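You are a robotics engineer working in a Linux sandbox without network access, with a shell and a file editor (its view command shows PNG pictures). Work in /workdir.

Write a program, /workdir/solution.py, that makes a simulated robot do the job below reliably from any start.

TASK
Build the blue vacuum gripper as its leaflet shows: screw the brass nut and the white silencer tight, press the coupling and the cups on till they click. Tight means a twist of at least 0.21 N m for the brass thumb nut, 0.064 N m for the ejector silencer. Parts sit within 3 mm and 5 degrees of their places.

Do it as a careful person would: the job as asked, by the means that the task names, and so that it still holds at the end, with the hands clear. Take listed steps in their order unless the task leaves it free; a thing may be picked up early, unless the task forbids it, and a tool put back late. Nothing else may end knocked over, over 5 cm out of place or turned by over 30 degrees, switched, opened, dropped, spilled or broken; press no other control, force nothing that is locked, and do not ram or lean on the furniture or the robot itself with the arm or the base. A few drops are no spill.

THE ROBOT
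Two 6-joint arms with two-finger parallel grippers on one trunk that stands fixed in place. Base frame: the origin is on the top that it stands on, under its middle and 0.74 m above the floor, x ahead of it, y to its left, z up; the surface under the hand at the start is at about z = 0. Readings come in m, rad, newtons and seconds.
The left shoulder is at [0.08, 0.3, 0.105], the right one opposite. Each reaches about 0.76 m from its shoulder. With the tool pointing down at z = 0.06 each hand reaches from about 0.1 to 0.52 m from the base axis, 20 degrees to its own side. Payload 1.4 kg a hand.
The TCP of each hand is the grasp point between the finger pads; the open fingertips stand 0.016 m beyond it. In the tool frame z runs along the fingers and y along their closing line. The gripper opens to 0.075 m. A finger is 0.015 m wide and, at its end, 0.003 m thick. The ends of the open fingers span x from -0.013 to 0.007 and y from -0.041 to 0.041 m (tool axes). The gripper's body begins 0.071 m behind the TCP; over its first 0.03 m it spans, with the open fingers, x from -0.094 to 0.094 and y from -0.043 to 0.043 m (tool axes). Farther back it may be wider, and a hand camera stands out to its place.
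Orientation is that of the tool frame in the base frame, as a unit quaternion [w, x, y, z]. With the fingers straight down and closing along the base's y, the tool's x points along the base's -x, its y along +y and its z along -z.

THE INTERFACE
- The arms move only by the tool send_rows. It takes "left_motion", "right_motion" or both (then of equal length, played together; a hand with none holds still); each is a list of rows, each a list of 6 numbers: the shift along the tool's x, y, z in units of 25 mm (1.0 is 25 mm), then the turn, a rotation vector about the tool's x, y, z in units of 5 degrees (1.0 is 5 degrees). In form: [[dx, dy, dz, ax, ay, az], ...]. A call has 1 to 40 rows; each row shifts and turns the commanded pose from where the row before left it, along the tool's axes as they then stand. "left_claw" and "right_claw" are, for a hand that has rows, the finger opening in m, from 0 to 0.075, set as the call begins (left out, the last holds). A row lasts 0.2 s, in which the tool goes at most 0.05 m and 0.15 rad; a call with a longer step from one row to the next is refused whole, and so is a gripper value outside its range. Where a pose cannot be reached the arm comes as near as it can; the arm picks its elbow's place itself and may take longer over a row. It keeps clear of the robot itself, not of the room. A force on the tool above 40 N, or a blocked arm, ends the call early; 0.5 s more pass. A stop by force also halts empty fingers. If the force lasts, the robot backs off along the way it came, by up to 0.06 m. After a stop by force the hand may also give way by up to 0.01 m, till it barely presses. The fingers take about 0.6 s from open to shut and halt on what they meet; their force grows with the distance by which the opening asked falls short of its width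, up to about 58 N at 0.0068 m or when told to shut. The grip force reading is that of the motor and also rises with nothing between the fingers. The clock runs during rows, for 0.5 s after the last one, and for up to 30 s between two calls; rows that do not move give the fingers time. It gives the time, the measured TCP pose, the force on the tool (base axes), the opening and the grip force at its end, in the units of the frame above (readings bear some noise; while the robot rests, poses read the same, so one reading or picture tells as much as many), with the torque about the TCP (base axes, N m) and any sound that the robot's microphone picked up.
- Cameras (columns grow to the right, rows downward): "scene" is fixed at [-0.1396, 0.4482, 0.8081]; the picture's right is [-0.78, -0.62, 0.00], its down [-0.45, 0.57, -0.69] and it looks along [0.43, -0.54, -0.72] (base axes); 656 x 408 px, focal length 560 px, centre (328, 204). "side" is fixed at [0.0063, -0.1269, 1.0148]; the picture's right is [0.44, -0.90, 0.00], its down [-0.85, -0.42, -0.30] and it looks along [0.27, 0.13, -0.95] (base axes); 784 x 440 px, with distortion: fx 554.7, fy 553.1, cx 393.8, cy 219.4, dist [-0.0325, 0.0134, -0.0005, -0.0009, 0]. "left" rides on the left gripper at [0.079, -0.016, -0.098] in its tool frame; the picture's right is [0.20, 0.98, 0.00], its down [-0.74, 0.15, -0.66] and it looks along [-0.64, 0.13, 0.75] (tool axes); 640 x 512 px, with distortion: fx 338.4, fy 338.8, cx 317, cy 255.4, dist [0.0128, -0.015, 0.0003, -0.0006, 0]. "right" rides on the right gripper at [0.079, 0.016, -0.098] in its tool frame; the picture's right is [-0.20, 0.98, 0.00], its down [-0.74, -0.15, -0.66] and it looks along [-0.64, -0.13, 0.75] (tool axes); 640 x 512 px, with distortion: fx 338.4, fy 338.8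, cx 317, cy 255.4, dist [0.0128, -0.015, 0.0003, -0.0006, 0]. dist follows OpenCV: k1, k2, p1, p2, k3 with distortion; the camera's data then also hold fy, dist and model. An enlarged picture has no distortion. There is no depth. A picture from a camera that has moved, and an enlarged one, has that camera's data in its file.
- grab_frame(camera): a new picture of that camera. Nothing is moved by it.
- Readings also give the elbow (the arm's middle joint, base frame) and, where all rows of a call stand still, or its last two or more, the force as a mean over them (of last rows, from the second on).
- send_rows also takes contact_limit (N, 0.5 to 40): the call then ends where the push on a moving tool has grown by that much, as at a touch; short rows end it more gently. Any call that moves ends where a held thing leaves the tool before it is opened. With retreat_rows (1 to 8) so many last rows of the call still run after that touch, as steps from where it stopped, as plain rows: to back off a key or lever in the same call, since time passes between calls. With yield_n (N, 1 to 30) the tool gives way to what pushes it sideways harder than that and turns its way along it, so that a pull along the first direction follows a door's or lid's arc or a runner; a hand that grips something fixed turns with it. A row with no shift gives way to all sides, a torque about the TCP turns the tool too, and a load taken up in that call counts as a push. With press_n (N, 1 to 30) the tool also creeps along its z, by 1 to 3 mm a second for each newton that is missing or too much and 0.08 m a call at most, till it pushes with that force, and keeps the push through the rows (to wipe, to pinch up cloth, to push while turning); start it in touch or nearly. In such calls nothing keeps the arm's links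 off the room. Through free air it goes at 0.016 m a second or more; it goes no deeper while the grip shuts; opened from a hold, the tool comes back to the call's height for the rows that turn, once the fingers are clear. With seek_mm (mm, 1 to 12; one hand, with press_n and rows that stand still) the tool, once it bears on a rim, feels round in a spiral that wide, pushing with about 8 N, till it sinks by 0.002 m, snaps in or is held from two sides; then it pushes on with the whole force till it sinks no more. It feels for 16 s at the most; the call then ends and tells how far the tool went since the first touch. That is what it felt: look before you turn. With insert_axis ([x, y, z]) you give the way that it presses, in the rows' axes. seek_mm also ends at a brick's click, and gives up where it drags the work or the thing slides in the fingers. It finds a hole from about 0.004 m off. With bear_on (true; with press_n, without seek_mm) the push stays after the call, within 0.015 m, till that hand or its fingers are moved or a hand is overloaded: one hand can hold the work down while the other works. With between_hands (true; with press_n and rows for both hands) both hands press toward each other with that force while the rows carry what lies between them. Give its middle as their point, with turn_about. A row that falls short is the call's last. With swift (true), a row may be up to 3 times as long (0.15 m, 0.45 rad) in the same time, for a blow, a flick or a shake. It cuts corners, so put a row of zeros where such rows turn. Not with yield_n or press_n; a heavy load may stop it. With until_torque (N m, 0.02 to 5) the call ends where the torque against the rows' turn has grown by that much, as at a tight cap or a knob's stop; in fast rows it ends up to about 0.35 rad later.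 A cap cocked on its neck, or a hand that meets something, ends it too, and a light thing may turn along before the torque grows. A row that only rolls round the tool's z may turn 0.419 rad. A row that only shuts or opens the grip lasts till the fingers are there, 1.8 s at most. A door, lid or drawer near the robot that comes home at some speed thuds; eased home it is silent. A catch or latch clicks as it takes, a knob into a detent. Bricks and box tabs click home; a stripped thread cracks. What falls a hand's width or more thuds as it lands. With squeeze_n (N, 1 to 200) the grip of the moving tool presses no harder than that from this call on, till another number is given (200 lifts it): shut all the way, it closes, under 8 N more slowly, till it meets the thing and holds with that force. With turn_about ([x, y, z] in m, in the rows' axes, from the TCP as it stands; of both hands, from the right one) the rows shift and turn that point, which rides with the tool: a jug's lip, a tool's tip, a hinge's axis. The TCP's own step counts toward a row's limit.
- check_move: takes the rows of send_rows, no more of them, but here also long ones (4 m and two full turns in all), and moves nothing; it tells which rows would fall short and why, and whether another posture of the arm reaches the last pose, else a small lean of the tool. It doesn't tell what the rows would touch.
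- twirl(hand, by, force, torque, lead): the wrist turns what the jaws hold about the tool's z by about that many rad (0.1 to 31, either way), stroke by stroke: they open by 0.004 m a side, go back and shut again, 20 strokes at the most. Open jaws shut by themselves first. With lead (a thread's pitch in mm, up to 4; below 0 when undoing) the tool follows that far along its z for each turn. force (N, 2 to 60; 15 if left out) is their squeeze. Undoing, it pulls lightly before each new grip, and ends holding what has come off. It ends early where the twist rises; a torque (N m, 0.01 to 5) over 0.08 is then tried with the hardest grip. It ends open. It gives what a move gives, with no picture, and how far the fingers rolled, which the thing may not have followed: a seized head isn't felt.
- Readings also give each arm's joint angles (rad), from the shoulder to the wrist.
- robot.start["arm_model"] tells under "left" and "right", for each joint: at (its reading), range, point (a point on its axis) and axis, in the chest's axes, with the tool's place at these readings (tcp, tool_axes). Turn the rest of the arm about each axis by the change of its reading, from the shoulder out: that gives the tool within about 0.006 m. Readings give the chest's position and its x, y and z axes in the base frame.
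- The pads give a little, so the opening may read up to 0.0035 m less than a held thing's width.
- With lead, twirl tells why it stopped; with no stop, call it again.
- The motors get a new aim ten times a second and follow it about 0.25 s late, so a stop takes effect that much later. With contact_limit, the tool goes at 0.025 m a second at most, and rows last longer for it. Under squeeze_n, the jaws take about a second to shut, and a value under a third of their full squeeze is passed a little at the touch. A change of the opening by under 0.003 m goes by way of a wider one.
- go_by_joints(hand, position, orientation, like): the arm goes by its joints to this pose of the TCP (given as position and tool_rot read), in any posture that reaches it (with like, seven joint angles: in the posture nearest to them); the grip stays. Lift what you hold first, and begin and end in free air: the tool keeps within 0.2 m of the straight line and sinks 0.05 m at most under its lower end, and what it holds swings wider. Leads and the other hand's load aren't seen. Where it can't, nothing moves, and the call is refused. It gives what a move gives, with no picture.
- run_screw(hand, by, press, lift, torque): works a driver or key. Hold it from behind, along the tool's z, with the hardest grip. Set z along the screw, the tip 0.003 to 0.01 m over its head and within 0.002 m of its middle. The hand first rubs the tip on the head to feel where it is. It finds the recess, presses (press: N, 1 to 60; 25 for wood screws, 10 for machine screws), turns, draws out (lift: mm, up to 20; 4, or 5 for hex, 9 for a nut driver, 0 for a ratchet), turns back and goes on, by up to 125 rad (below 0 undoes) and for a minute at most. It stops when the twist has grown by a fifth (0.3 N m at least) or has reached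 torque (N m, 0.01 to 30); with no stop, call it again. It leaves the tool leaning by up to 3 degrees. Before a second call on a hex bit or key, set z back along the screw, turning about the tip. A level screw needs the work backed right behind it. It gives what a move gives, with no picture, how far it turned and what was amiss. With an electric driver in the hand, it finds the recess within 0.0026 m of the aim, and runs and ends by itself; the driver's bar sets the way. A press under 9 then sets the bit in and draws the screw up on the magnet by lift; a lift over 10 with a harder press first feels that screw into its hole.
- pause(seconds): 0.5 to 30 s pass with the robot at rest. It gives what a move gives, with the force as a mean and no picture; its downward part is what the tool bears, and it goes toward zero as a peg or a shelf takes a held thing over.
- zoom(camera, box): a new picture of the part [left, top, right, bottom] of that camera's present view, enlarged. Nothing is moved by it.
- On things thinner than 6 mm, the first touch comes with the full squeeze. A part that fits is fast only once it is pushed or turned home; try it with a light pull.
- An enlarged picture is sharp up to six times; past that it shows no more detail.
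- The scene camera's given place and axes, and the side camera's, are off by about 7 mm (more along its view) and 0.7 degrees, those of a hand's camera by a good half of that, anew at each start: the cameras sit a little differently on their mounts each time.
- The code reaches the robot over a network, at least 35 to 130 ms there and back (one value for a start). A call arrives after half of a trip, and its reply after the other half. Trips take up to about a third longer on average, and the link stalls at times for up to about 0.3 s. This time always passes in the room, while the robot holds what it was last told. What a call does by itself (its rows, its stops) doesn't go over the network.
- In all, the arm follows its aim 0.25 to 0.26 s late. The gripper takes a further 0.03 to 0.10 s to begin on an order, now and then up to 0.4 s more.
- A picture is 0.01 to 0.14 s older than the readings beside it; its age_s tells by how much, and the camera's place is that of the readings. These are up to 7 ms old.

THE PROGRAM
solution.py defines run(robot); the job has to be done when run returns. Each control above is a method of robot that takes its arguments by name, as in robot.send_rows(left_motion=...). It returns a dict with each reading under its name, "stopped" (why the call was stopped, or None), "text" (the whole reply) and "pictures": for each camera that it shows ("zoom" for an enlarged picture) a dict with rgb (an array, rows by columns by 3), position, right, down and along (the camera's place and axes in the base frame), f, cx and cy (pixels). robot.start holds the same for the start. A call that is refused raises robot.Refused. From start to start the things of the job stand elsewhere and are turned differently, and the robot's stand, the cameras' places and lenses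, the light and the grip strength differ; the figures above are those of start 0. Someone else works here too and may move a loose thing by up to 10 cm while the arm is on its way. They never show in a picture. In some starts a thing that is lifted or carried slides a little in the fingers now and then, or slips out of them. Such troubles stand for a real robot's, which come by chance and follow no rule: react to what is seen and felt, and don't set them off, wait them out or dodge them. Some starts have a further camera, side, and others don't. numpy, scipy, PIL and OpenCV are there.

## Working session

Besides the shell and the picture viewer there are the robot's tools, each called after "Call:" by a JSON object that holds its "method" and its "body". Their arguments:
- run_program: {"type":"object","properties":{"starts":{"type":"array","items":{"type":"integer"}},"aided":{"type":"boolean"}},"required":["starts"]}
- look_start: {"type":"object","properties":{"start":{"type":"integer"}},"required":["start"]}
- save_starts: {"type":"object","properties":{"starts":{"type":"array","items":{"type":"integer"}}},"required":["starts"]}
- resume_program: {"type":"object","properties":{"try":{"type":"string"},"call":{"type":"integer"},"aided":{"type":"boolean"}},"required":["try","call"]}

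Start 0 reads:
t: 0.0
left_position: [0.3928, 0.2949, 0.1161]
left_tool_rot: [-0.015, -0.001, 1.0, -0.005]
left_contact_force: [-1.6, -0.3, 1.0]
left_moment: [0.01, -0.02, 0.02]
left_grip_width: 0.075
left_finger_force: 0.1
left_joint angles: [0.009, 0.438, 0.0, 1.328, 1.405, 1.562, 0.01]
left_elbow: [0.1945, 0.2989, 0.3442]
right_position: [0.3987, -0.2952, 0.1211]
right_tool_rot: [-0.011, 0.002, 1.0, 0.004]
right_contact_force: [0.0, -0.1, 0.5]
right_moment: [0.03, -0.03, 0.01]
right_grip_width: 0.075
right_finger_force: 0.0
right_joint angles: [0.009, 0.456, 0.0, 1.283, 1.424, 1.564, 0.012]
right_elbow: [0.1975, -0.2979, 0.3436]
chest position: [0.0001, 0.0001, 0.1049]
chest axes: [[1.0, 0.0, 0.0], [0.0, 1.0, 0.0], [0.0, 0.0, 1.0]]
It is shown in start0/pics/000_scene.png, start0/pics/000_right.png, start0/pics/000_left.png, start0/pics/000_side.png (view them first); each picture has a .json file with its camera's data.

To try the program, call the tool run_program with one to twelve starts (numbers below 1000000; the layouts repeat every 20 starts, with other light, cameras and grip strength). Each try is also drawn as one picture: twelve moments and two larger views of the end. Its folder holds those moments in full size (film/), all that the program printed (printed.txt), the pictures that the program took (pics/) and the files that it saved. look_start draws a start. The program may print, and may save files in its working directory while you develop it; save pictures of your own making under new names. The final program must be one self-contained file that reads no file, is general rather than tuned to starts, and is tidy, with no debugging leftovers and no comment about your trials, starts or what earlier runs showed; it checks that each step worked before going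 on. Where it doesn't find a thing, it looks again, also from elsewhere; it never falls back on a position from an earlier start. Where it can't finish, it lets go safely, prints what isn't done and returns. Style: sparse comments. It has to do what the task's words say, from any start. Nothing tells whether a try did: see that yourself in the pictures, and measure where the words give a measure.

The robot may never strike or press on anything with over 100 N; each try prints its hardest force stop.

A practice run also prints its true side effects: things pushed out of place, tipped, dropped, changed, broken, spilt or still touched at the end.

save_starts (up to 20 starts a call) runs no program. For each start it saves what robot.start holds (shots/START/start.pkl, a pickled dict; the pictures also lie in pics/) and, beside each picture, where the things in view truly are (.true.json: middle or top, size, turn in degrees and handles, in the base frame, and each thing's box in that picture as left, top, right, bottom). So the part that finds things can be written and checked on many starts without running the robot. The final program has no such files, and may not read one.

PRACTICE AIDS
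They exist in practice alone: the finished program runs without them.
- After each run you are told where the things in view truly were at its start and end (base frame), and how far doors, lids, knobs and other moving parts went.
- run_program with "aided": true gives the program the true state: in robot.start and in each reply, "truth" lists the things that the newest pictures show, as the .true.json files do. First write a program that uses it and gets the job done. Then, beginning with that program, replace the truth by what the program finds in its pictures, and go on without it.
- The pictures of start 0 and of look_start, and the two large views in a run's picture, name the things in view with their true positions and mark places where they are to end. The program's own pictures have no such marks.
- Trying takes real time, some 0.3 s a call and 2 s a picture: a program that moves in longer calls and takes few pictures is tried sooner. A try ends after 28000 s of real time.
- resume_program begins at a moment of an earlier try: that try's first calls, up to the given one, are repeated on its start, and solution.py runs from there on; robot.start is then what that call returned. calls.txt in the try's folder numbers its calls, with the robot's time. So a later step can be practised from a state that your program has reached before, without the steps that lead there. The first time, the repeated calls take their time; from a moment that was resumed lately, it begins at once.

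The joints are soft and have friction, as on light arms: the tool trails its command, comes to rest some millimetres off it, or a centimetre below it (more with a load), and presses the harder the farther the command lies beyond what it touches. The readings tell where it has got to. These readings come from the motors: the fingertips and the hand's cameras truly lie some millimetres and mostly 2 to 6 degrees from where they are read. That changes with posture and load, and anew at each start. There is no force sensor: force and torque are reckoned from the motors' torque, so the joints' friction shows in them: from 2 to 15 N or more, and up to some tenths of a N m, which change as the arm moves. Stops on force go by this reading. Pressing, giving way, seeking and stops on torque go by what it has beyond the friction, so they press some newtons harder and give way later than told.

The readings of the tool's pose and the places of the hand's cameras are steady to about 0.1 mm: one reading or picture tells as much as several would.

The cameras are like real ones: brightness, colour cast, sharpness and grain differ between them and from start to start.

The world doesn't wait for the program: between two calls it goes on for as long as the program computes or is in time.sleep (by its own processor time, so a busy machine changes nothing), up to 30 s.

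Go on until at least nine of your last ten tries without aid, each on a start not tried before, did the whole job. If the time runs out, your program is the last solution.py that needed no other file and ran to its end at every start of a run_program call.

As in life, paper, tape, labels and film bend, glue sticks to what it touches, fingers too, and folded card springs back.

```bash
cd /workdir; ls -laR . | head -60; cat start0/pics/*.json; nproc; free -g; python3 -c "import cv2, scipy, numpy; print(cv2.__version__, scipy.__version__, numpy.__version__)"
```

```text
.:
total 16
drwxr-xr-x  4 agent agent 4096 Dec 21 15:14 .
drwxr-xr-x 22 root  root  4096 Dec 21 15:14 ..
drwxr-xr-x  2 agent agent 4096 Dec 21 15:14 pics
drwxr-xr-x  3 agent agent 4096 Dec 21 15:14 start0

./pics:
total 8
drwxr-xr-x 2 agent agent 4096 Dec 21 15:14 .
drwxr-xr-x 4 agent agent 4096 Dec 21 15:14 ..

./start0:
total 12
drwxr-xr-x 3 agent agent 4096 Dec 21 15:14 .
drwxr-xr-x 4 agent agent 4096 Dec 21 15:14 ..
drwxr-xr-x 2 agent agent 4096 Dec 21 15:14 pics

./start0/pics:
total 1604
drwxr-xr-x 2 agent agent   4096 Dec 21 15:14 .
drwxr-xr-x 3 agent agent   4096 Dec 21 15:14 ..
-rw-r--r-- 1 agent agent    274 Jan  1  1970 000_left.json
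-rw-r--r-- 1 agent agent 384114 Jan  1  1970 000_left.png
-rw-r--r-- 1 agent agent    277 Jan  1  1970 000_right.json
-rw-r--r-- 1 agent agent 359907 Jan  1  1970 000_right.png
-rw-r--r-- 1 agent agent    198 Jan  1  1970 000_scene.json
-rw-r--r-- 1 agent agent 395821 Jan  1  1970 000_scene.png
-rw-r--r-- 1 agent agent    278 Jan  1  1970 000_side.json
-rw-r--r-- 1 agent agent 472911 Jan  1  1970 000_side.png
{"position": [0.3162, 0.2793, 0.217], "right": [-0.2035, 0.979, -0.0019], "down": [0.7587, 0.159, 0.6317], "along": [0.6188, 0.1271, -0.7752], "f": 338.4, "cx": 317.0, "cy": 255.4, "fy": 338.8, "dist": [0.0128, -0.015, 0.0003, -0.0006, 0], "model": "radial", "age_s": 0.048}{"position": [0.3225, -0.2796, 0.2206], "right": [0.2086, 0.978, 0.0033], "down": [0.7515, -0.1624, 0.6394], "along": [0.6258, -0.1309, -0.7688], "f": 338.4, "cx": 317.0, "cy": 255.4, "fy": 338.8, "dist": [0.0128, -0.015, 0.0003, -0.0006, 0], "model": "radial", "age_s": 0.038}{"position": [-0.1396, 0.4482, 0.8081], "right": [-0.781, -0.6245, 0.0], "down": [-0.4527, 0.5661, -0.689], "along": [0.4303, -0.5381, -0.7248], "f": 560.5, "cx": 328.0, "cy": 204.0, "age_s": 0.101}{"position": [0.0063, -0.1269, 1.0148], "right": [0.4424, -0.8968, 0.0], "down": [-0.8547, -0.4217, -0.3028], "along": [0.2715, 0.134, -0.9531], "f": 554.7, "cx": 393.8, "cy": 219.4, "fy": 553.1, "dist": [-0.0325, 0.0134, -0.0005, -0.0009, 0], "model": "radial", "age_s": 0.087}2
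               total        used        free      shared  buff/cache   available
Mem:               3           0           3           0           0           3
Swap:              0           0           0
4.12.0 1.16.1 2.3.5
```

View /workdir/start0/pics/000_scene.png

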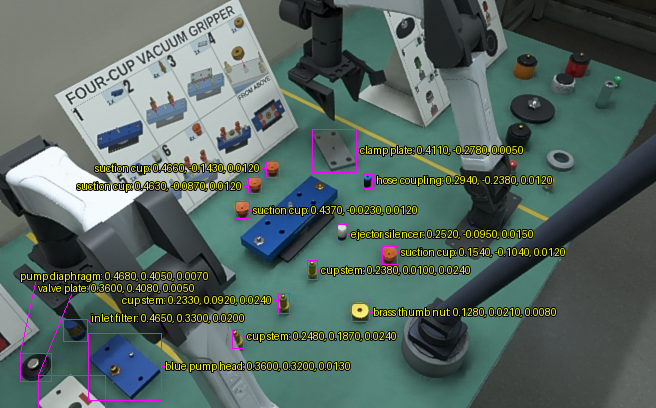

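View /workdir/start0/pics/000_side.png

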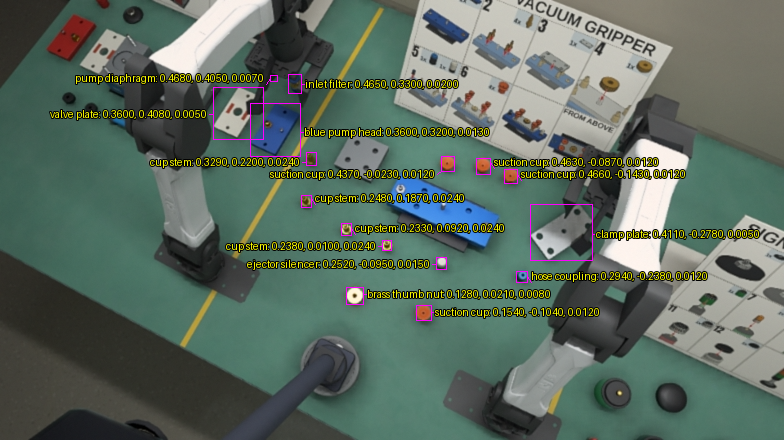

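View /workdir/start0/pics/000_left.png

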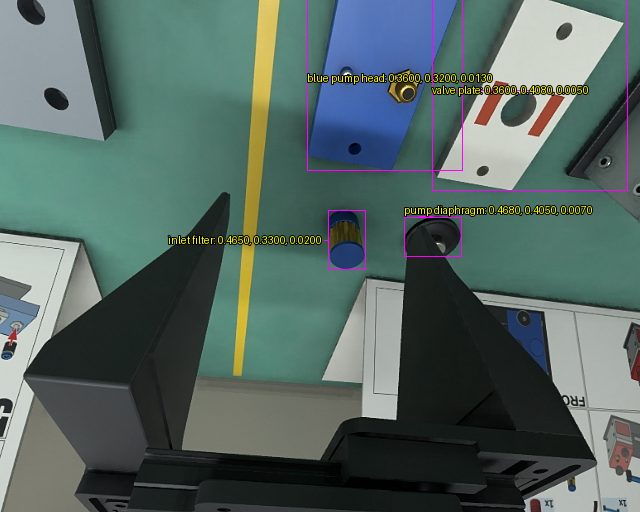

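View /workdir/start0/pics/000_right.png

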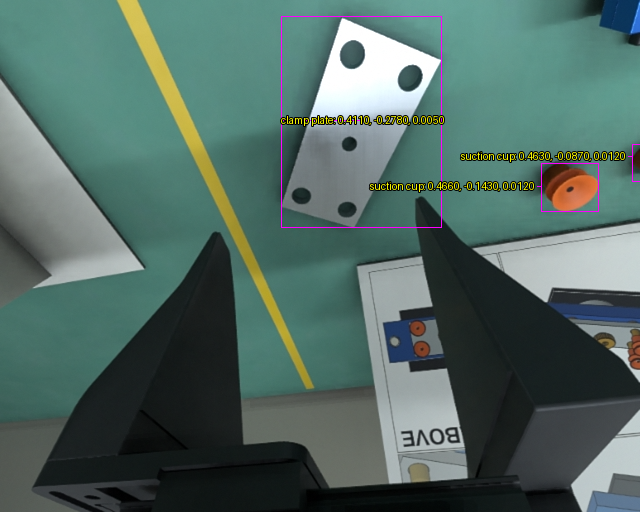

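Call:
{"method": "save_starts", "body": {"starts": [0,1,2,3,4,5,6,7,8,9,10,11,12,13,14,15,16,17,18,19]}}

```text
shots/0: start.pkl, pics/000_scene.true.json, pics/000_right.true.json, pics/000_left.true.json, pics/000_side.true.json
shots/1: start.pkl, pics/000_scene.true.json, pics/000_right.true.json, pics/000_left.true.json, pics/000_side.true.json
shots/2: start.pkl, pics/000_scene.true.json, pics/000_right.true.json, pics/000_left.true.json, pics/000_side.true.json
shots/3: start.pkl, pics/000_scene.true.json, pics/000_right.true.json, pics/000_left.true.json, pics/000_side.true.json
shots/4: start.pkl, pics/000_scene.true.json, pics/000_right.true.json, pics/000_left.true.json, pics/000_side.true.json
shots/5: start.pkl, pics/000_scene.true.json, pics/000_right.true.json, pics/000_left.true.json, pics/000_side.true.json
shots/6: start.pkl, pics/000_scene.true.json, pics/000_right.true.json, pics/000_left.true.json, pics/000_side.true.json
shots/7: start.pkl, pics/000_scene.true.json, pics/000_right.true.json, pics/000_left.true.json, pics/000_side.true.json
shots/8: start.pkl, pics/000_scene.true.json, pics/000_right.true.json, pics/000_left.true.json, pics/000_side.true.json
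shots/9: start.pkl, pics/000_scene.true.json, pics/000_right.true.json, pics/000_left.true.json, pics/000_side.true.json
shots/10: start.pkl, pics/000_scene.true.json, pics/000_right.true.json, pics/000_left.true.json, pics/000_side.true.json
shots/11: start.pkl, pics/000_scene.true.json, pics/000_right.true.json, pics/000_left.true.json, pics/000_side.true.json
shots/12: start.pkl, pics/000_scene.true.json, pics/000_right.true.json, pics/000_left.true.json, pics/000_side.true.json
shots/13: start.pkl, pics/000_scene.true.json, pics/000_right.true.json, pics/000_left.true.json, pics/000_side.true.json
shots/14: start.pkl, pics/000_scene.true.json, pics/000_right.true.json, pics/000_left.true.json, pics/000_side.true.json
shots/15: start.pkl, pics/000_scene.true.json, pics/000_right.true.json, pics/000_left.true.json, pics/000_side.true.json
shots/16: start.pkl, pics/000_scene.true.json, pics/000_right.true.json, pics/000_left.true.json, pics/000_side.true.json
shots/17: start.pkl, pics/000_scene.true.json, pics/000_right.true.json, pics/000_left.true.json, pics/000_side.true.json
shots/18: start.pkl, pics/000_scene.true.json, pics/000_right.true.json, pics/000_left.true.json, pics/000_side.true.json
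shots/19: start.pkl, pics/000_scene.true.json, pics/000_right.true.json, pics/000_left.true.json, pics/000_side.true.json
```

```bash
cd /workdir; ls shots/0 shots/0/pics; cat shots/0/pics/000_side.true.json; echo; python3 -c "
import pickle
s=pickle.load(open('shots/0/start.pkl','rb'))
for k,v in s.items():
    if k=='pictures':
        for c,p in v.items(): print(c,{a:(b.shape if a=='rgb' else b) for a,b in p.items()})
    else: print(k,':',v)
"
```

```text
shots/0:
pics
start.pkl

shots/0/pics:
000_left.json
000_left.png
000_left.true.json
000_right.json
000_right.png
000_right.true.json
000_scene.json
000_scene.png
000_scene.true.json
000_side.json
000_side.png
000_side.true.json
{"time_s": 0.0, "things": [{"name": "cup stem", "centre": [0.329, 0.22, 0.024], "size": [0.018, 0.018, 0.047], "yaw": -32.0, "tilt": 0, "foot_top_z": [0.0, 0.047], "box": [306, 152, 316, 165]}, {"name": "cup stem", "centre": [0.233, 0.092, 0.024], "size": [0.018, 0.018, 0.047], "yaw": 35.0, "tilt": 0, "foot_top_z": [0.0, 0.047], "box": [341, 223, 351, 235]}, {"name": "cup stem", "centre": [0.248, 0.187, 0.024], "size": [0.018, 0.018, 0.047], "yaw": -68.0, "tilt": 0, "foot_top_z": [0.0, 0.047], "box": [301, 195, 311, 207]}, {"name": "cup stem", "centre": [0.238, 0.01, 0.024], "size": [0.018, 0.018, 0.047], "yaw": 177.0, "tilt": 0, "foot_top_z": [0.0, 0.047], "box": [382, 240, 391, 250]}, {"name": "clamp plate", "centre": [0.411, -0.278, 0.005], "size": [0.116, 0.056, 0.009], "yaw": -31.0, "tilt": 0, "foot_top_z": [0.0, 0.009], "box": [530, 204, 592, 260]}, {"name": "brass thumb nut", "centre": [0.128, 0.021, 0.008], "size": [0.03, 0.03, 0.015], "yaw": 23.0, "tilt": 0, "foot_top_z": [0.0, 0.015], "box": [346, 287, 363, 304]}, {"name": "ejector silencer", "centre": [0.252, -0.095, 0.015], "size":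 [0.018, 0.018, 0.029], "yaw": -82.0, "tilt": 0, "foot_top_z": [0.0, 0.029], "box": [436, 257, 446, 269]}, {"name": "hose coupling", "centre": [0.294, -0.238, 0.012], "size": [0.017, 0.017, 0.024], "yaw": 178.0, "tilt": 0, "foot_top_z": [0.0, 0.024], "box": [516, 271, 527, 282]}, {"name": "suction cup", "centre": [0.437, -0.023, 0.012], "size": [0.026, 0.026, 0.024], "yaw": 27.0, "tilt": 0, "foot_top_z": [0.0, 0.024], "box": [441, 156, 454, 171]}, {"name": "suction cup", "centre": [0.463, -0.087, 0.012], "size": [0.026, 0.026, 0.024], "yaw": 170.0, "tilt": 0, "foot_top_z": [0.0, 0.024], "box": [476, 158, 490, 174]}, {"name": "suction cup", "centre": [0.154, -0.104, 0.012], "size": [0.026, 0.026, 0.024], "yaw": 117.0, "tilt": 0, "foot_top_z": [0.0, 0.024], "box": [416, 305, 431, 320]}, {"name": "suction cup", "centre": [0.466, -0.143, 0.012], "size": [0.026, 0.026, 0.024], "yaw": -65.0, "tilt": 0, "foot_top_z": [0.0, 0.024], "box": [504, 169, 517, 183]}, {"name": "blue pump head", "centre": [0.36, 0.32, 0.013], "size": [0.056, 0.1, 0.025], "yaw": -90.0, "tilt": 0, "foot_top_z": [0.0, 0.025], "box": [250, 103, 300, 156]}, {"name": "inlet filter", "centre": [0.465, 0.33, 0.02], "size": [0.024, 0.024, 0.04], "yaw": -90.0, "tilt": 0, "foot_top_z": [0.0, 0.04], "box": [288, 74, 301, 93]}, {"name": "valve plate", "centre": [0.36, 0.408, 0.005], "size": [0.056, 0.1, 0.01], "yaw": -90.0, "tilt": 0, "foot_top_z": [0.0, 0.01], "box": [213, 87, 263, 139]}, {"name": "pump diaphragm", "centre": [0.468, 0.405, 0.007], "size": [0.044, 0.044, 0.014], "yaw": -90.0, "tilt": 0, "foot_top_z": [0.0, 0.015], "box": [270, 75, 277, 81]}]}
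stopped : None
text : t: 0.0
left_position: [0.3928, 0.2949, 0.1161]
left_tool_rot: [-0.015, -0.001, 1.0, -0.005]
left_contact_force: [-1.6, -0.3, 1.0]
left_moment: [0.01, -0.02, 0.02]
left_grip_width: 0.075
left_finger_force: 0.1
left_joint angles: [0.009, 0.438, 0.0, 1.328, 1.405, 1.562, 0.01]
left_elbow: [0.1945, 0.2989, 0.3442]
right_position: [0.3987, -0.2952, 0.1211]
right_tool_rot: [-0.011, 0.002, 1.0, 0.004]
right_contact_force: [0.0, -0.1, 0.5]
right_moment: [0.03, -0.03, 0.01]
right_grip_width: 0.075
right_finger_force: 0.0
right_joint angles: [0.009, 0.456, 0.0, 1.283, 1.424, 1.564, 0.012]
right_elbow: [0.1975, -0.2979, 0.3436]
chest position: [0.0001, 0.0001, 0.1049]
chest axes: [[1.0, 0.0, 0.0], [0.0, 1.0, 0.0], [0.0, 0.0, 1.0]]
t : 0.0
left_position : [0.3928, 0.2949, 0.1161]
left_tool_rot : [-0.015, -0.001, 1.0, -0.005]
left_contact_force : [-1.6, -0.3, 1.0]
left_moment : [0.01, -0.02, 0.02]
left_grip_width : 0.075
left_finger_force : 0.1
left_joint angles : [0.009, 0.438, 0.0, 1.328, 1.405, 1.562, 0.01]
left_elbow : [0.1945, 0.2989, 0.3442]
right_position : [0.3987, -0.2952, 0.1211]
right_tool_rot : [-0.011, 0.002, 1.0, 0.004]
right_contact_force : [0.0, -0.1, 0.5]
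right_moment : [0.03, -0.03, 0.01]
right_grip_width : 0.075
right_finger_force : 0.0
right_joint angles : [0.009, 0.456, 0.0, 1.283, 1.424, 1.564, 0.012]
right_elbow : [0.1975, -0.2979, 0.3436]
chest position : [0.0001, 0.0001, 0.1049]
chest axes : [[1.0, 0.0, 0.0], [0.0, 1.0, 0.0], [0.0, 0.0, 1.0]]
scene {'position': array([-0.1396,  0.4482,  0.8081]), 'right': array([-0.781 , -0.6245,  0.    ]), 'down': array([-0.4527,  0.5661, -0.689 ]), 'along': array([ 0.4303, -0.5381, -0.7248]), 'f': 560.5, 'cx': 328.0, 'cy': 204.0, 'age_s': 0.101, 'rgb': (408, 656, 3)}
right {'position': array([ 0.3225, -0.2796,  0.2206]), 'right': array([0.2086, 0.978 , 0.0033]), 'down': array([ 0.7515, -0.1624,  0.6394]), 'along': array([ 0.6258, -0.1309, -0.7688]), 'f': 338.4, 'cx': 317.0, 'cy': 255.4, 'fy': 338.8, 'dist': array([ 0.0128, -0.015 ,  0.0003, -0.0006,  0.    ]), 'model': 'radial', 'age_s': 0.038, 'rgb': (512, 640, 3)}
left {'position': array([0.3162, 0.2793, 0.217 ]), 'right': array([-0.2035,  0.979 , -0.0019]), 'down': array([0.7587, 0.159 , 0.6317]), 'along': array([ 0.6188,  0.1271, -0.7752]), 'f': 338.4, 'cx': 317.0, 'cy': 255.4, 'fy': 338.8, 'dist': array([ 0.0128, -0.015 ,  0.0003, -0.0006,  0.    ]), 'model': 'radial', 'age_s': 0.048, 'rgb': (512, 640, 3)}
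side {'position': array([ 0.0063, -0.1269,  1.0148]), 'right': array([ 0.4424, -0.8968,  0.    ]), 'down': array([-0.8547, -0.4217, -0.3028]), 'along': array([ 0.2715,  0.134 , -0.9531]), 'f': 554.7, 'cx': 393.8, 'cy': 219.4, 'fy': 553.1, 'dist': array([-0.0325,  0.0134, -0.0005, -0.0009,  0.    ]), 'model': 'radial', 'age_s': 0.087, 'rgb': (440, 784, 3)}
arm_model : {'left': {'at': [0.0089, 0.4386, 0.0, 1.32785, 1.40551, 1.56172, 0.01117], 'range': [[-2.58309, 3.01942], [-1.53589, 2.05949], [0.0, 0.0], [0.03491, 3.05433], [-1.53589, 1.53589], [0.03491, 3.10669], [-2.05949, 2.05949]], 'point': [[0.06, 0.3, -0.0409], [0.08, 0.2998, 0.0], [0.08, 0.2998, 0.0], [0.1921, 0.2988, 0.239], [0.4441, 0.2966, 0.2503], [0.4813, 0.2963, 0.1751], [0.4408, 0.2963, 0.141]], 'axis': [[0.0, 0.0, -1.0], [0.0089, 1.0, 0.0], [0.0, 0.0, 0.0], [0.0089, 1.0, 0.0], [0.0089, 1.0, 0.0], [0.9995, -0.0089, -0.0303], [0.0304, 0.0088, 0.9995]], 'slides': [False, False, False, False, False, False, False], 'tcp': [0.3928, 0.295, 0.0114], 'tool_axes': [[-0.9995, -0.0022, 0.0304], [-0.0025, 1.0, -0.0087], [-0.0304, -0.0088, -0.9995]]}, 'right': {'at': [0.00838, 0.45536, 0.0, 1.28317, 1.42349, 1.56312, 0.01239], 'range': [[-2.58309, 3.01942], [-1.53589, 2.05949], [0.0, 0.0], [0.03491, 3.05433], [-1.53589, 1.53589], [0.03491, 3.10669], [-2.05949, 2.05949]], 'point': [[0.06, -0.3, -0.0409], [0.08, -0.2998, 0.0], [0.08, -0.2998, 0.0], [0.1961, -0.2988, 0.2371], [0.4477, -0.2967, 0.2554], [0.4857, -0.2964, 0.1806], [0.4454, -0.2965, 0.1461]], 'axis': [[0.0, 0.0, 1.0], [-0.0084, 1.0, 0.0], [0.0, 0.0, 0.0], [-0.0084, 1.0, 0.0], [-0.0084, 1.0, 0.0], [-0.9998, -0.0084, 0.0204], [-0.0205, 0.0076, -0.9998]], 'slides': [False, False, False, False, False, False, False], 'tcp': [0.3988, -0.2953, 0.016], 'tool_axes': [[-0.9998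, 0.004, 0.0205], [0.0042, 1.0, 0.0075], [-0.0205, 0.0076, -0.9998]]}}
```

```bash
cd /workdir; mkdir -p tmp; python3 -c "
import pickle, cv2, numpy as np
for cam,(w,h) in (('scene',(656,408)),('side',(784,440))):
  for b in range(0,20,6):
    ims=[]
    for i in range(b,min(b+6,20)):
        s=pickle.load(open(f'shots/{i}/start.pkl','rb'))
        p=s['pictures'].get(cam)
        im=p['rgb'][:,:,::-1].copy() if p else np.zeros((h,w,3),np.uint8)
        im=cv2.resize(im,(w,h))
        cv2.putText(im,str(i),(5,25),0,0.9,(0,255,255),2)
        ims.append(im)
    while len(ims)<6: ims.append(np.zeros((h,w,3),np.uint8))
    cv2.imwrite(f'tmp/sheet_{cam}_{b}.png',np.vstack([np.hstack(ims[k:k+2]) for k in (0,2,4)]))
for i in range(20):
    s=pickle.load(open(f'shots/{i}/start.pkl','rb'))
    print(i,{c:(p['rgb'].shape[:2],np.round(p['position'],2).tolist(),p['f']) for c,p in s['pictures'].items() if c in('scene','side')}, s['left_position'], s['right_position'],s['chest position'], s['left_grip_width'])
"
cat > solution.py <<'E'
import numpy as np
def run(robot):
    for cam,box in (('scene',[50,0,310,230]),('scene',[60,40,190,170]),('scene',[160,10,300,150]),('scene',[80,120,220,230]),('scene',[200,70,310,180]),('side',[390,0,680,170]),('side',[390,0,540,130]),('side',[520,20,670,170]),('side',[370,160,520,270]),('scene',[230,160,370,290]),('side',[320,120,410,200])):
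        r=robot.zoom(camera=cam,box=box)
        print(r['text'][:300], r['pictures']['zoom']['rgb'].shape, {k:v for k,v in r['pictures']['zoom'].items() if k!='rgb'})
E
```

```text
0 {'scene': ((408, 656), [-0.14, 0.45, 0.81], 560.5), 'side': ((440, 784), [0.01, -0.13, 1.01], 554.7)} [0.3928, 0.2949, 0.1161] [0.3987, -0.2952, 0.1211] [0.0001, 0.0001, 0.1049] 0.075
1 {'scene': ((408, 656), [-0.16, 0.53, 0.72], 560.5), 'side': ((440, 784), [-0.16, 0.09, 1.33], 571.0)} [0.3979, 0.2943, 0.1162] [0.3981, -0.2957, 0.1211] [0.0, -0.0, 0.1049] 0.075
2 {'scene': ((408, 656), [-0.09, 0.41, 0.92], 560.5), 'side': ((440, 784), [-0.12, -0.07, 1.39], 571.0)} [0.3976, 0.2946, 0.1166] [0.397, -0.2946, 0.1217] [0.0001, -0.0001, 0.1051] 0.075
3 {'scene': ((408, 656), [-0.32, 0.44, 0.74], 560.5), 'side': ((440, 784), [0.4, 0.33, 1.33], 571.0)} [0.3919, 0.2945, 0.1187] [0.3963, -0.2951, 0.123] [-0.0, 0.0001, 0.1049] 0.0747
4 {'scene': ((408, 656), [-0.15, 0.55, 0.61], 560.5), 'side': ((440, 784), [-0.79, 0.99, 0.77], 571.0)} [0.3976, 0.2946, 0.1156] [0.3977, -0.2955, 0.1205] [-0.0, 0.0001, 0.1049] 0.075
5 {'scene': ((408, 656), [-0.29, 0.41, 0.82], 560.5), 'side': ((440, 784), [-0.02, -0.11, 1.09], 491.3)} [0.399, 0.2942, 0.1126] [0.3983, -0.2956, 0.1258] [-0.0, 0.0001, 0.105] 0.0749
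6 {'scene': ((408, 656), [-0.13, 0.5, 0.75], 560.5), 'side': ((440, 784), [0.07, -0.06, 1.03], 477.3)} [0.3973, 0.2946, 0.1163] [0.3994, -0.2957, 0.121] [-0.0, 0.0002, 0.1049] 0.0747
7 {'scene': ((408, 656), [-0.26, 0.49, 0.73], 560.5), 'side': ((440, 784), [-0.17, -0.41, 1.36], 571.0)} [0.399, 0.294, 0.1191] [0.3957, -0.2951, 0.1242] [0.0, 0.0002, 0.1049] 0.0749
8 {'scene': ((408, 656), [-0.17, -0.58, 0.81], 480.5), 'side': ((440, 784), [-0.1, 0.04, 1.0], 571.0)} [0.3968, 0.2945, 0.1102] [0.3997, -0.2943, 0.1251] [-0.0002, -0.0002, 0.105] 0.0752
9 {'scene': ((408, 656), [-0.28, 0.92, 1.38], 560.5), 'side': ((440, 784), [0.08, 0.07, 1.04], 479.9)} [0.3932, 0.2947, 0.116] [0.3976, -0.2944, 0.1207] [-0.0002, 0.0, 0.1051] 0.075
10 {'scene': ((408, 656), [-0.25, 0.38, 0.84], 560.5), 'side': ((440, 784), [-0.1, 0.08, 1.39], 571.0)} [0.3985, 0.2953, 0.1154] [0.3992, -0.2946, 0.1208] [0.0001, -0.0001, 0.105] 0.0753
11 {'scene': ((408, 656), [-0.28, 0.55, 0.59], 560.5), 'side': ((440, 784), [-0.13, 0.05, 0.97], 543.9)} [0.3972, 0.295, 0.1154] [0.3984, -0.2952, 0.1207] [0.0, -0.0, 0.1049] 0.0751
12 {'scene': ((408, 656), [-0.1, 0.45, 0.84], 550.7), 'side': ((440, 784), [-0.26, -0.14, 1.3], 571.0)} [0.3926, 0.2953, 0.1312] [0.3969, -0.2952, 0.1261] [0.0001, -0.0002, 0.105] 0.075
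13 {'scene': ((408, 656), [-0.1, 0.38, 0.85], 536.5), 'side': ((440, 784), [-0.2, -0.17, 1.29], 571.0)} [0.3982, 0.2944, 0.1155] [0.3995, -0.2948, 0.1201] [0.0, 0.0, 0.1051] 0.0749
14 {'scene': ((408, 656), [-0.11, -0.46, 0.9], 494.5), 'side': ((440, 784), [0.08, 0.15, 1.05], 519.3)} [0.3971, 0.2951, 0.1156] [0.3982, -0.2945, 0.1208] [0.0, -0.0002, 0.105] 0.0752
15 {'scene': ((408, 656), [-0.24, 0.43, 0.74], 560.5), 'side': ((440, 784), [0.11, -0.02, 1.04], 360.3)} [0.3974, 0.2948, 0.1165] [0.3991, -0.2946, 0.1212] [0.0001, 0.0, 0.105] 0.0748
16 {'scene': ((408, 656), [-0.04, 0.43, 0.87], 560.5), 'side': ((440, 784), [0.35, -0.04, 1.06], 478.7)} [0.3989, 0.2946, 0.1169] [0.3971, -0.295, 0.1218] [0.0, 0.0002, 0.1049] 0.0748
17 {'scene': ((408, 656), [0.02, 0.42, 0.87], 560.5), 'side': ((440, 784), [0.03, -0.2, 0.98], 464.7)} [0.3972, 0.2944, 0.1171] [0.3959, -0.2959, 0.1223] [0.0001, -0.0, 0.1049] 0.075
18 {'scene': ((408, 656), [-0.3, 0.81, 0.97], 560.5), 'side': ((440, 784), [-0.04, 0.18, 1.03], 519.5)} [0.3975, 0.2947, 0.1156] [0.4008, -0.2943, 0.1202] [-0.0, -0.0, 0.105] 0.0751
19 {'scene': ((408, 656), [-0.12, 0.43, 0.85], 560.5), 'side': ((440, 784), [0.33, 0.04, 1.09], 562.2)} [0.398, 0.2953, 0.1159] [0.3977, -0.2947, 0.1208] [-0.0001, -0.0001, 0.1049] 0.0748
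```

Call:
{"method": "run_program", "body": {"starts": [0]}}

```text
start 0: the program ran to its end; ended at 1 s after 11 calls; force stops 0; side effects: none; picture: runs/002_start0/film.png
truly, at the start (base frame, m): cup stem middle [0.329, 0.22, 0.024], turned -32.0 degrees; cup stem middle [0.233, 0.092, 0.024], turned 35.0 degrees; cup stem middle [0.248, 0.187, 0.024], turned -68.0 degrees; cup stem middle [0.238, 0.01, 0.024], turned 177.0 degrees; clamp plate middle [0.411, -0.278, 0.005], turned -31.0 degrees; brass thumb nut middle [0.128, 0.021, 0.008], turned 23.0 degrees; ejector silencer middle [0.252, -0.095, 0.015], turned -82.0 degrees; hose coupling middle [0.294, -0.238, 0.012], turned 178.0 degrees; suction cup middle [0.437, -0.023, 0.012], turned 27.0 degrees; suction cup middle [0.463, -0.087, 0.012], turned 170.0 degrees; suction cup middle [0.154, -0.104, 0.012], turned 117.0 degrees; suction cup middle [0.466, -0.143, 0.012], turned -65.0 degrees; blue pump head middle [0.36, 0.32, 0.013], turned -90.0 degrees; inlet filter middle [0.465, 0.33, 0.02], turned -90.0 degrees; valve plate middle [0.36, 0.408, 0.005], turned -90.0 degrees; pump diaphragm middle [0.468, 0.405, 0.007], turned -90.0 degrees
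truly, at the end (base frame, m): cup stem middle [0.329, 0.22, 0.024], turned -32.0 degrees; cup stem middle [0.233, 0.092, 0.024], turned 35.0 degrees; cup stem middle [0.248, 0.187, 0.024], turned -68.0 degrees; cup stem middle [0.238, 0.01, 0.024], turned 177.0 degrees; clamp plate middle [0.411, -0.278, 0.005], turned -31.0 degrees; brass thumb nut middle [0.128, 0.021, 0.008], turned 23.0 degrees; ejector silencer middle [0.252, -0.095, 0.015], turned -82.0 degrees; hose coupling middle [0.294, -0.238, 0.012], turned 178.0 degrees; suction cup middle [0.437, -0.023, 0.012], turned 27.0 degrees; suction cup middle [0.463, -0.087, 0.012], turned 170.0 degrees; suction cup middle [0.154, -0.104, 0.012], turned 117.0 degrees; suction cup middle [0.466, -0.143, 0.012], turned -65.0 degrees; blue pump head middle [0.36, 0.32, 0.013], turned -90.0 degrees; inlet filter middle [0.465, 0.33, 0.02], turned -90.0 degrees; valve plate middle [0.36, 0.408, 0.005], turned -90.0 degrees; pump diaphragm middle [0.468, 0.405, 0.007], turned -90.0 degrees
661, -0.689 ]), 'along': array([ 0.4303, -0.5381, -0.7248]), 'f': 1633.4, 'cx': 613.6, 'cy': 565.4, 'age_s': 0.073}
3.71 times; it has an f, cx and cy of its own (408, 656, 3) {'position': array([-0.1396,  0.4482,  0.8081]), 'right': array([-0.781 , -0.6245,  0.    ]), 'down': array([-0.4527,  0.5661, -0.689 ]), 'along': array([ 0.4303, -0.5381, -0.7248]), 'f': 2078.9, 'cx': 988.2, 'cy': 311.6, 'age_s': 0.076}
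3.71 times; it has an f, cx and cy of its own (408, 656, 3) {'position': array([-0.1396,  0.4482,  0.8081]), 'right': array([-0.781 , -0.6245,  0.    ]), 'down': array([-0.4527,  0.5661, -0.689 ]), 'along': array([ 0.4303, -0.5381, -0.7248]), 'f': 2078.9, 'cx': 598.8, 'cy': 497.0, 'age_s': 0.069}
2.56 times; it has an f, cx and cy of its own (443, 784, 3) {'position': array([ 0.0063, -0.1269,  1.0148]), 'right': array([ 0.4424, -0.8968,  0.    ]), 'down': array([-0.8547, -0.4217, -0.3028]), 'along': array([ 0.2715,  0.134 , -0.9531]), 'f': 1421.2, 'cx': 25.4, 'cy': 570.3, 'age_s': 0.058}
3.36 times; it has an f, cx and cy of its own (443, 784, 3) {'position': array([ 0.0063, -0.1269,  1.0148]), 'right': array([ 0.4424, -0.8968,  0.    ]), 'down': array([-0.8547, -0.4217, -0.3028]), 'along': array([ 0.2715,  0.134 , -0.9531]), 'f': 1866.3, 'cx': 150.4, 'cy': 745.1, 'age_s': 0.071}
2.91 times; it has an f, cx and cy of its own (443, 784, 3) {'position': array([ 0.0063, -0.1269,  1.0148]), 'right': array([ 0.4424, -0.8968,  0.    ]), 'down': array([-0.8547, -0.4217, -0.3028]), 'along': array([ 0.2715,  0.134 , -0.9531]), 'f': 1613.1, 'cx': -198.5, 'cy': 587.7, 'age_s': 0.074}
4.01 times; it has an f, cx and cy of its own (443, 784, 3) {'position': array([ 0.0063, -0.1269,  1.0148]), 'right': array([ 0.4424, -0.8968,  0.    ]), 'down': array([-0.8547, -0.4217, -0.3028]), 'along': array([ 0.2715,  0.134 , -0.9531]), 'f': 2225.1, 'cx': 185.9, 'cy': 239.2, 'age_s': 0.087}
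3.14 times; it has an f, cx and cy of its own (408, 656, 3) {'position': array([-0.1396,  0.4482,  0.8081]), 'right': array([-0.781 , -0.6245,  0.    ]), 'down': array([-0.4527,  0.5661, -0.689 ]), 'along': array([ 0.4303, -0.5381, -0.7248]), 'f': 1759.1, 'cx': 415.9, 'cy': 138.1, 'age_s': 0.037}
5.52 times; it has an f, cx and cy of its own (443, 784, 3) {'position': array([ 0.0063, -0.1269,  1.0148]), 'right': array([ 0.4424, -0.8968,  0.    ]), 'down': array([-0.8547, -0.4217, -0.3028]), 'along': array([ 0.2715,  0.134 , -0.9531]), 'f': 3061.5, 'cx': 550.9, 'cy': 550.6, 'age_s': 0.083}
```

```bash
cd /workdir; ls -R runs/002_start0 | head -60; cat runs/002_start0/calls.txt | head
```

```text
runs/002_start0:
calls.txt
film
film.png
pics
printed.txt
solution.py

runs/002_start0/film:
00_0s.png
01_0s.png
02_0s.png
03_0s.png
04_0s.png
05_0s.png
06_1s.png
07_1s.png
08_1s.png
09_1s.png
10_1s.png
11_1s.png

runs/002_start0/pics:
000_left.json
000_left.png
000_right.json
000_right.png
000_scene.json
000_scene.png
000_side.json
000_side.png
001_zoom.json
001_zoom.png
002_zoom.json
002_zoom.png
003_zoom.json
003_zoom.png
004_zoom.json
004_zoom.png
005_zoom.json
005_zoom.png
006_zoom.json
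006_zoom.png
007_zoom.json
007_zoom.png
008_zoom.json
008_zoom.png
009_zoom.json
009_zoom.png
010_zoom.json
010_zoom.png
011_zoom.json
011_zoom.png
1 0.1 s zoom
2 0.2 s zoom
3 0.2 s zoom
4 0.3 s zoom
5 0.4 s zoom
6 0.4 s zoom
7 0.5 s zoom
8 0.6 s zoom
9 0.7 s zoom
10 0.7 s zoom
```

View /workdir/tmp/sheet_scene_0.png

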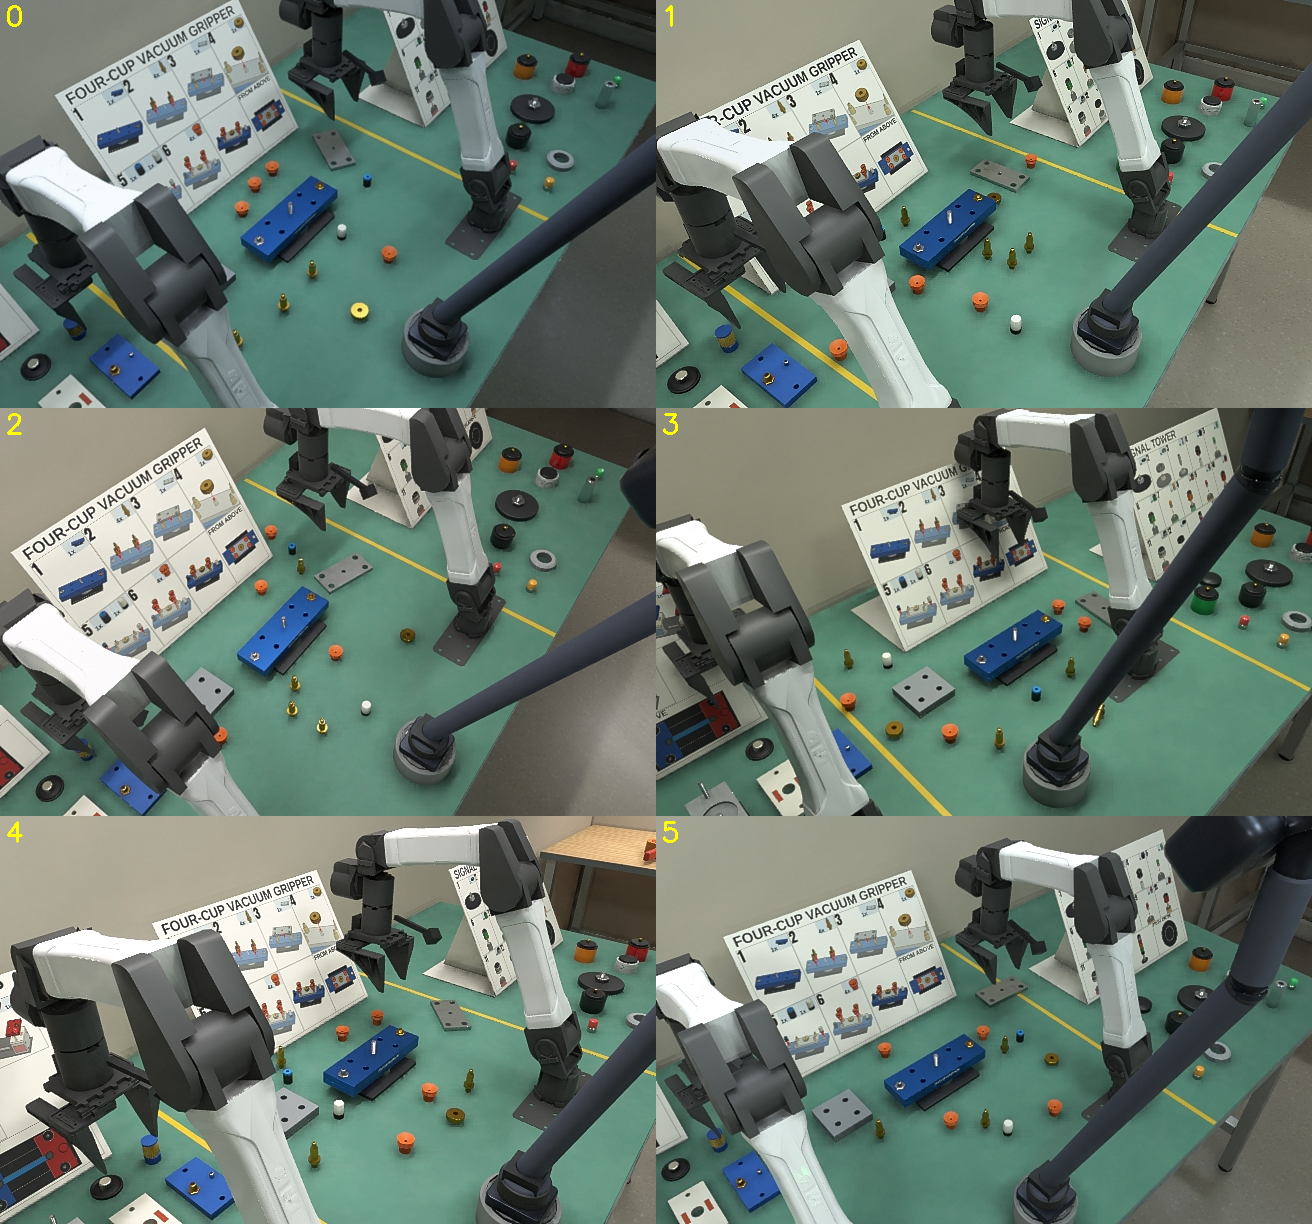

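```bash
cd /workdir; python3 -c "
import cv2, numpy as np
d='runs/002_start0/pics/'
r=lambda i:cv2.imread(d+'%03d_zoom.png'%i)
cv2.imwrite('tmp/a.png',np.vstack([np.hstack([r(2),r(3)]),np.hstack([r(4),r(5)])]))
cv2.imwrite('tmp/b.png',np.vstack([np.hstack([r(7),r(8)]),np.hstack([r(9),r(11)])]))
"
```

```text
(no output)
```

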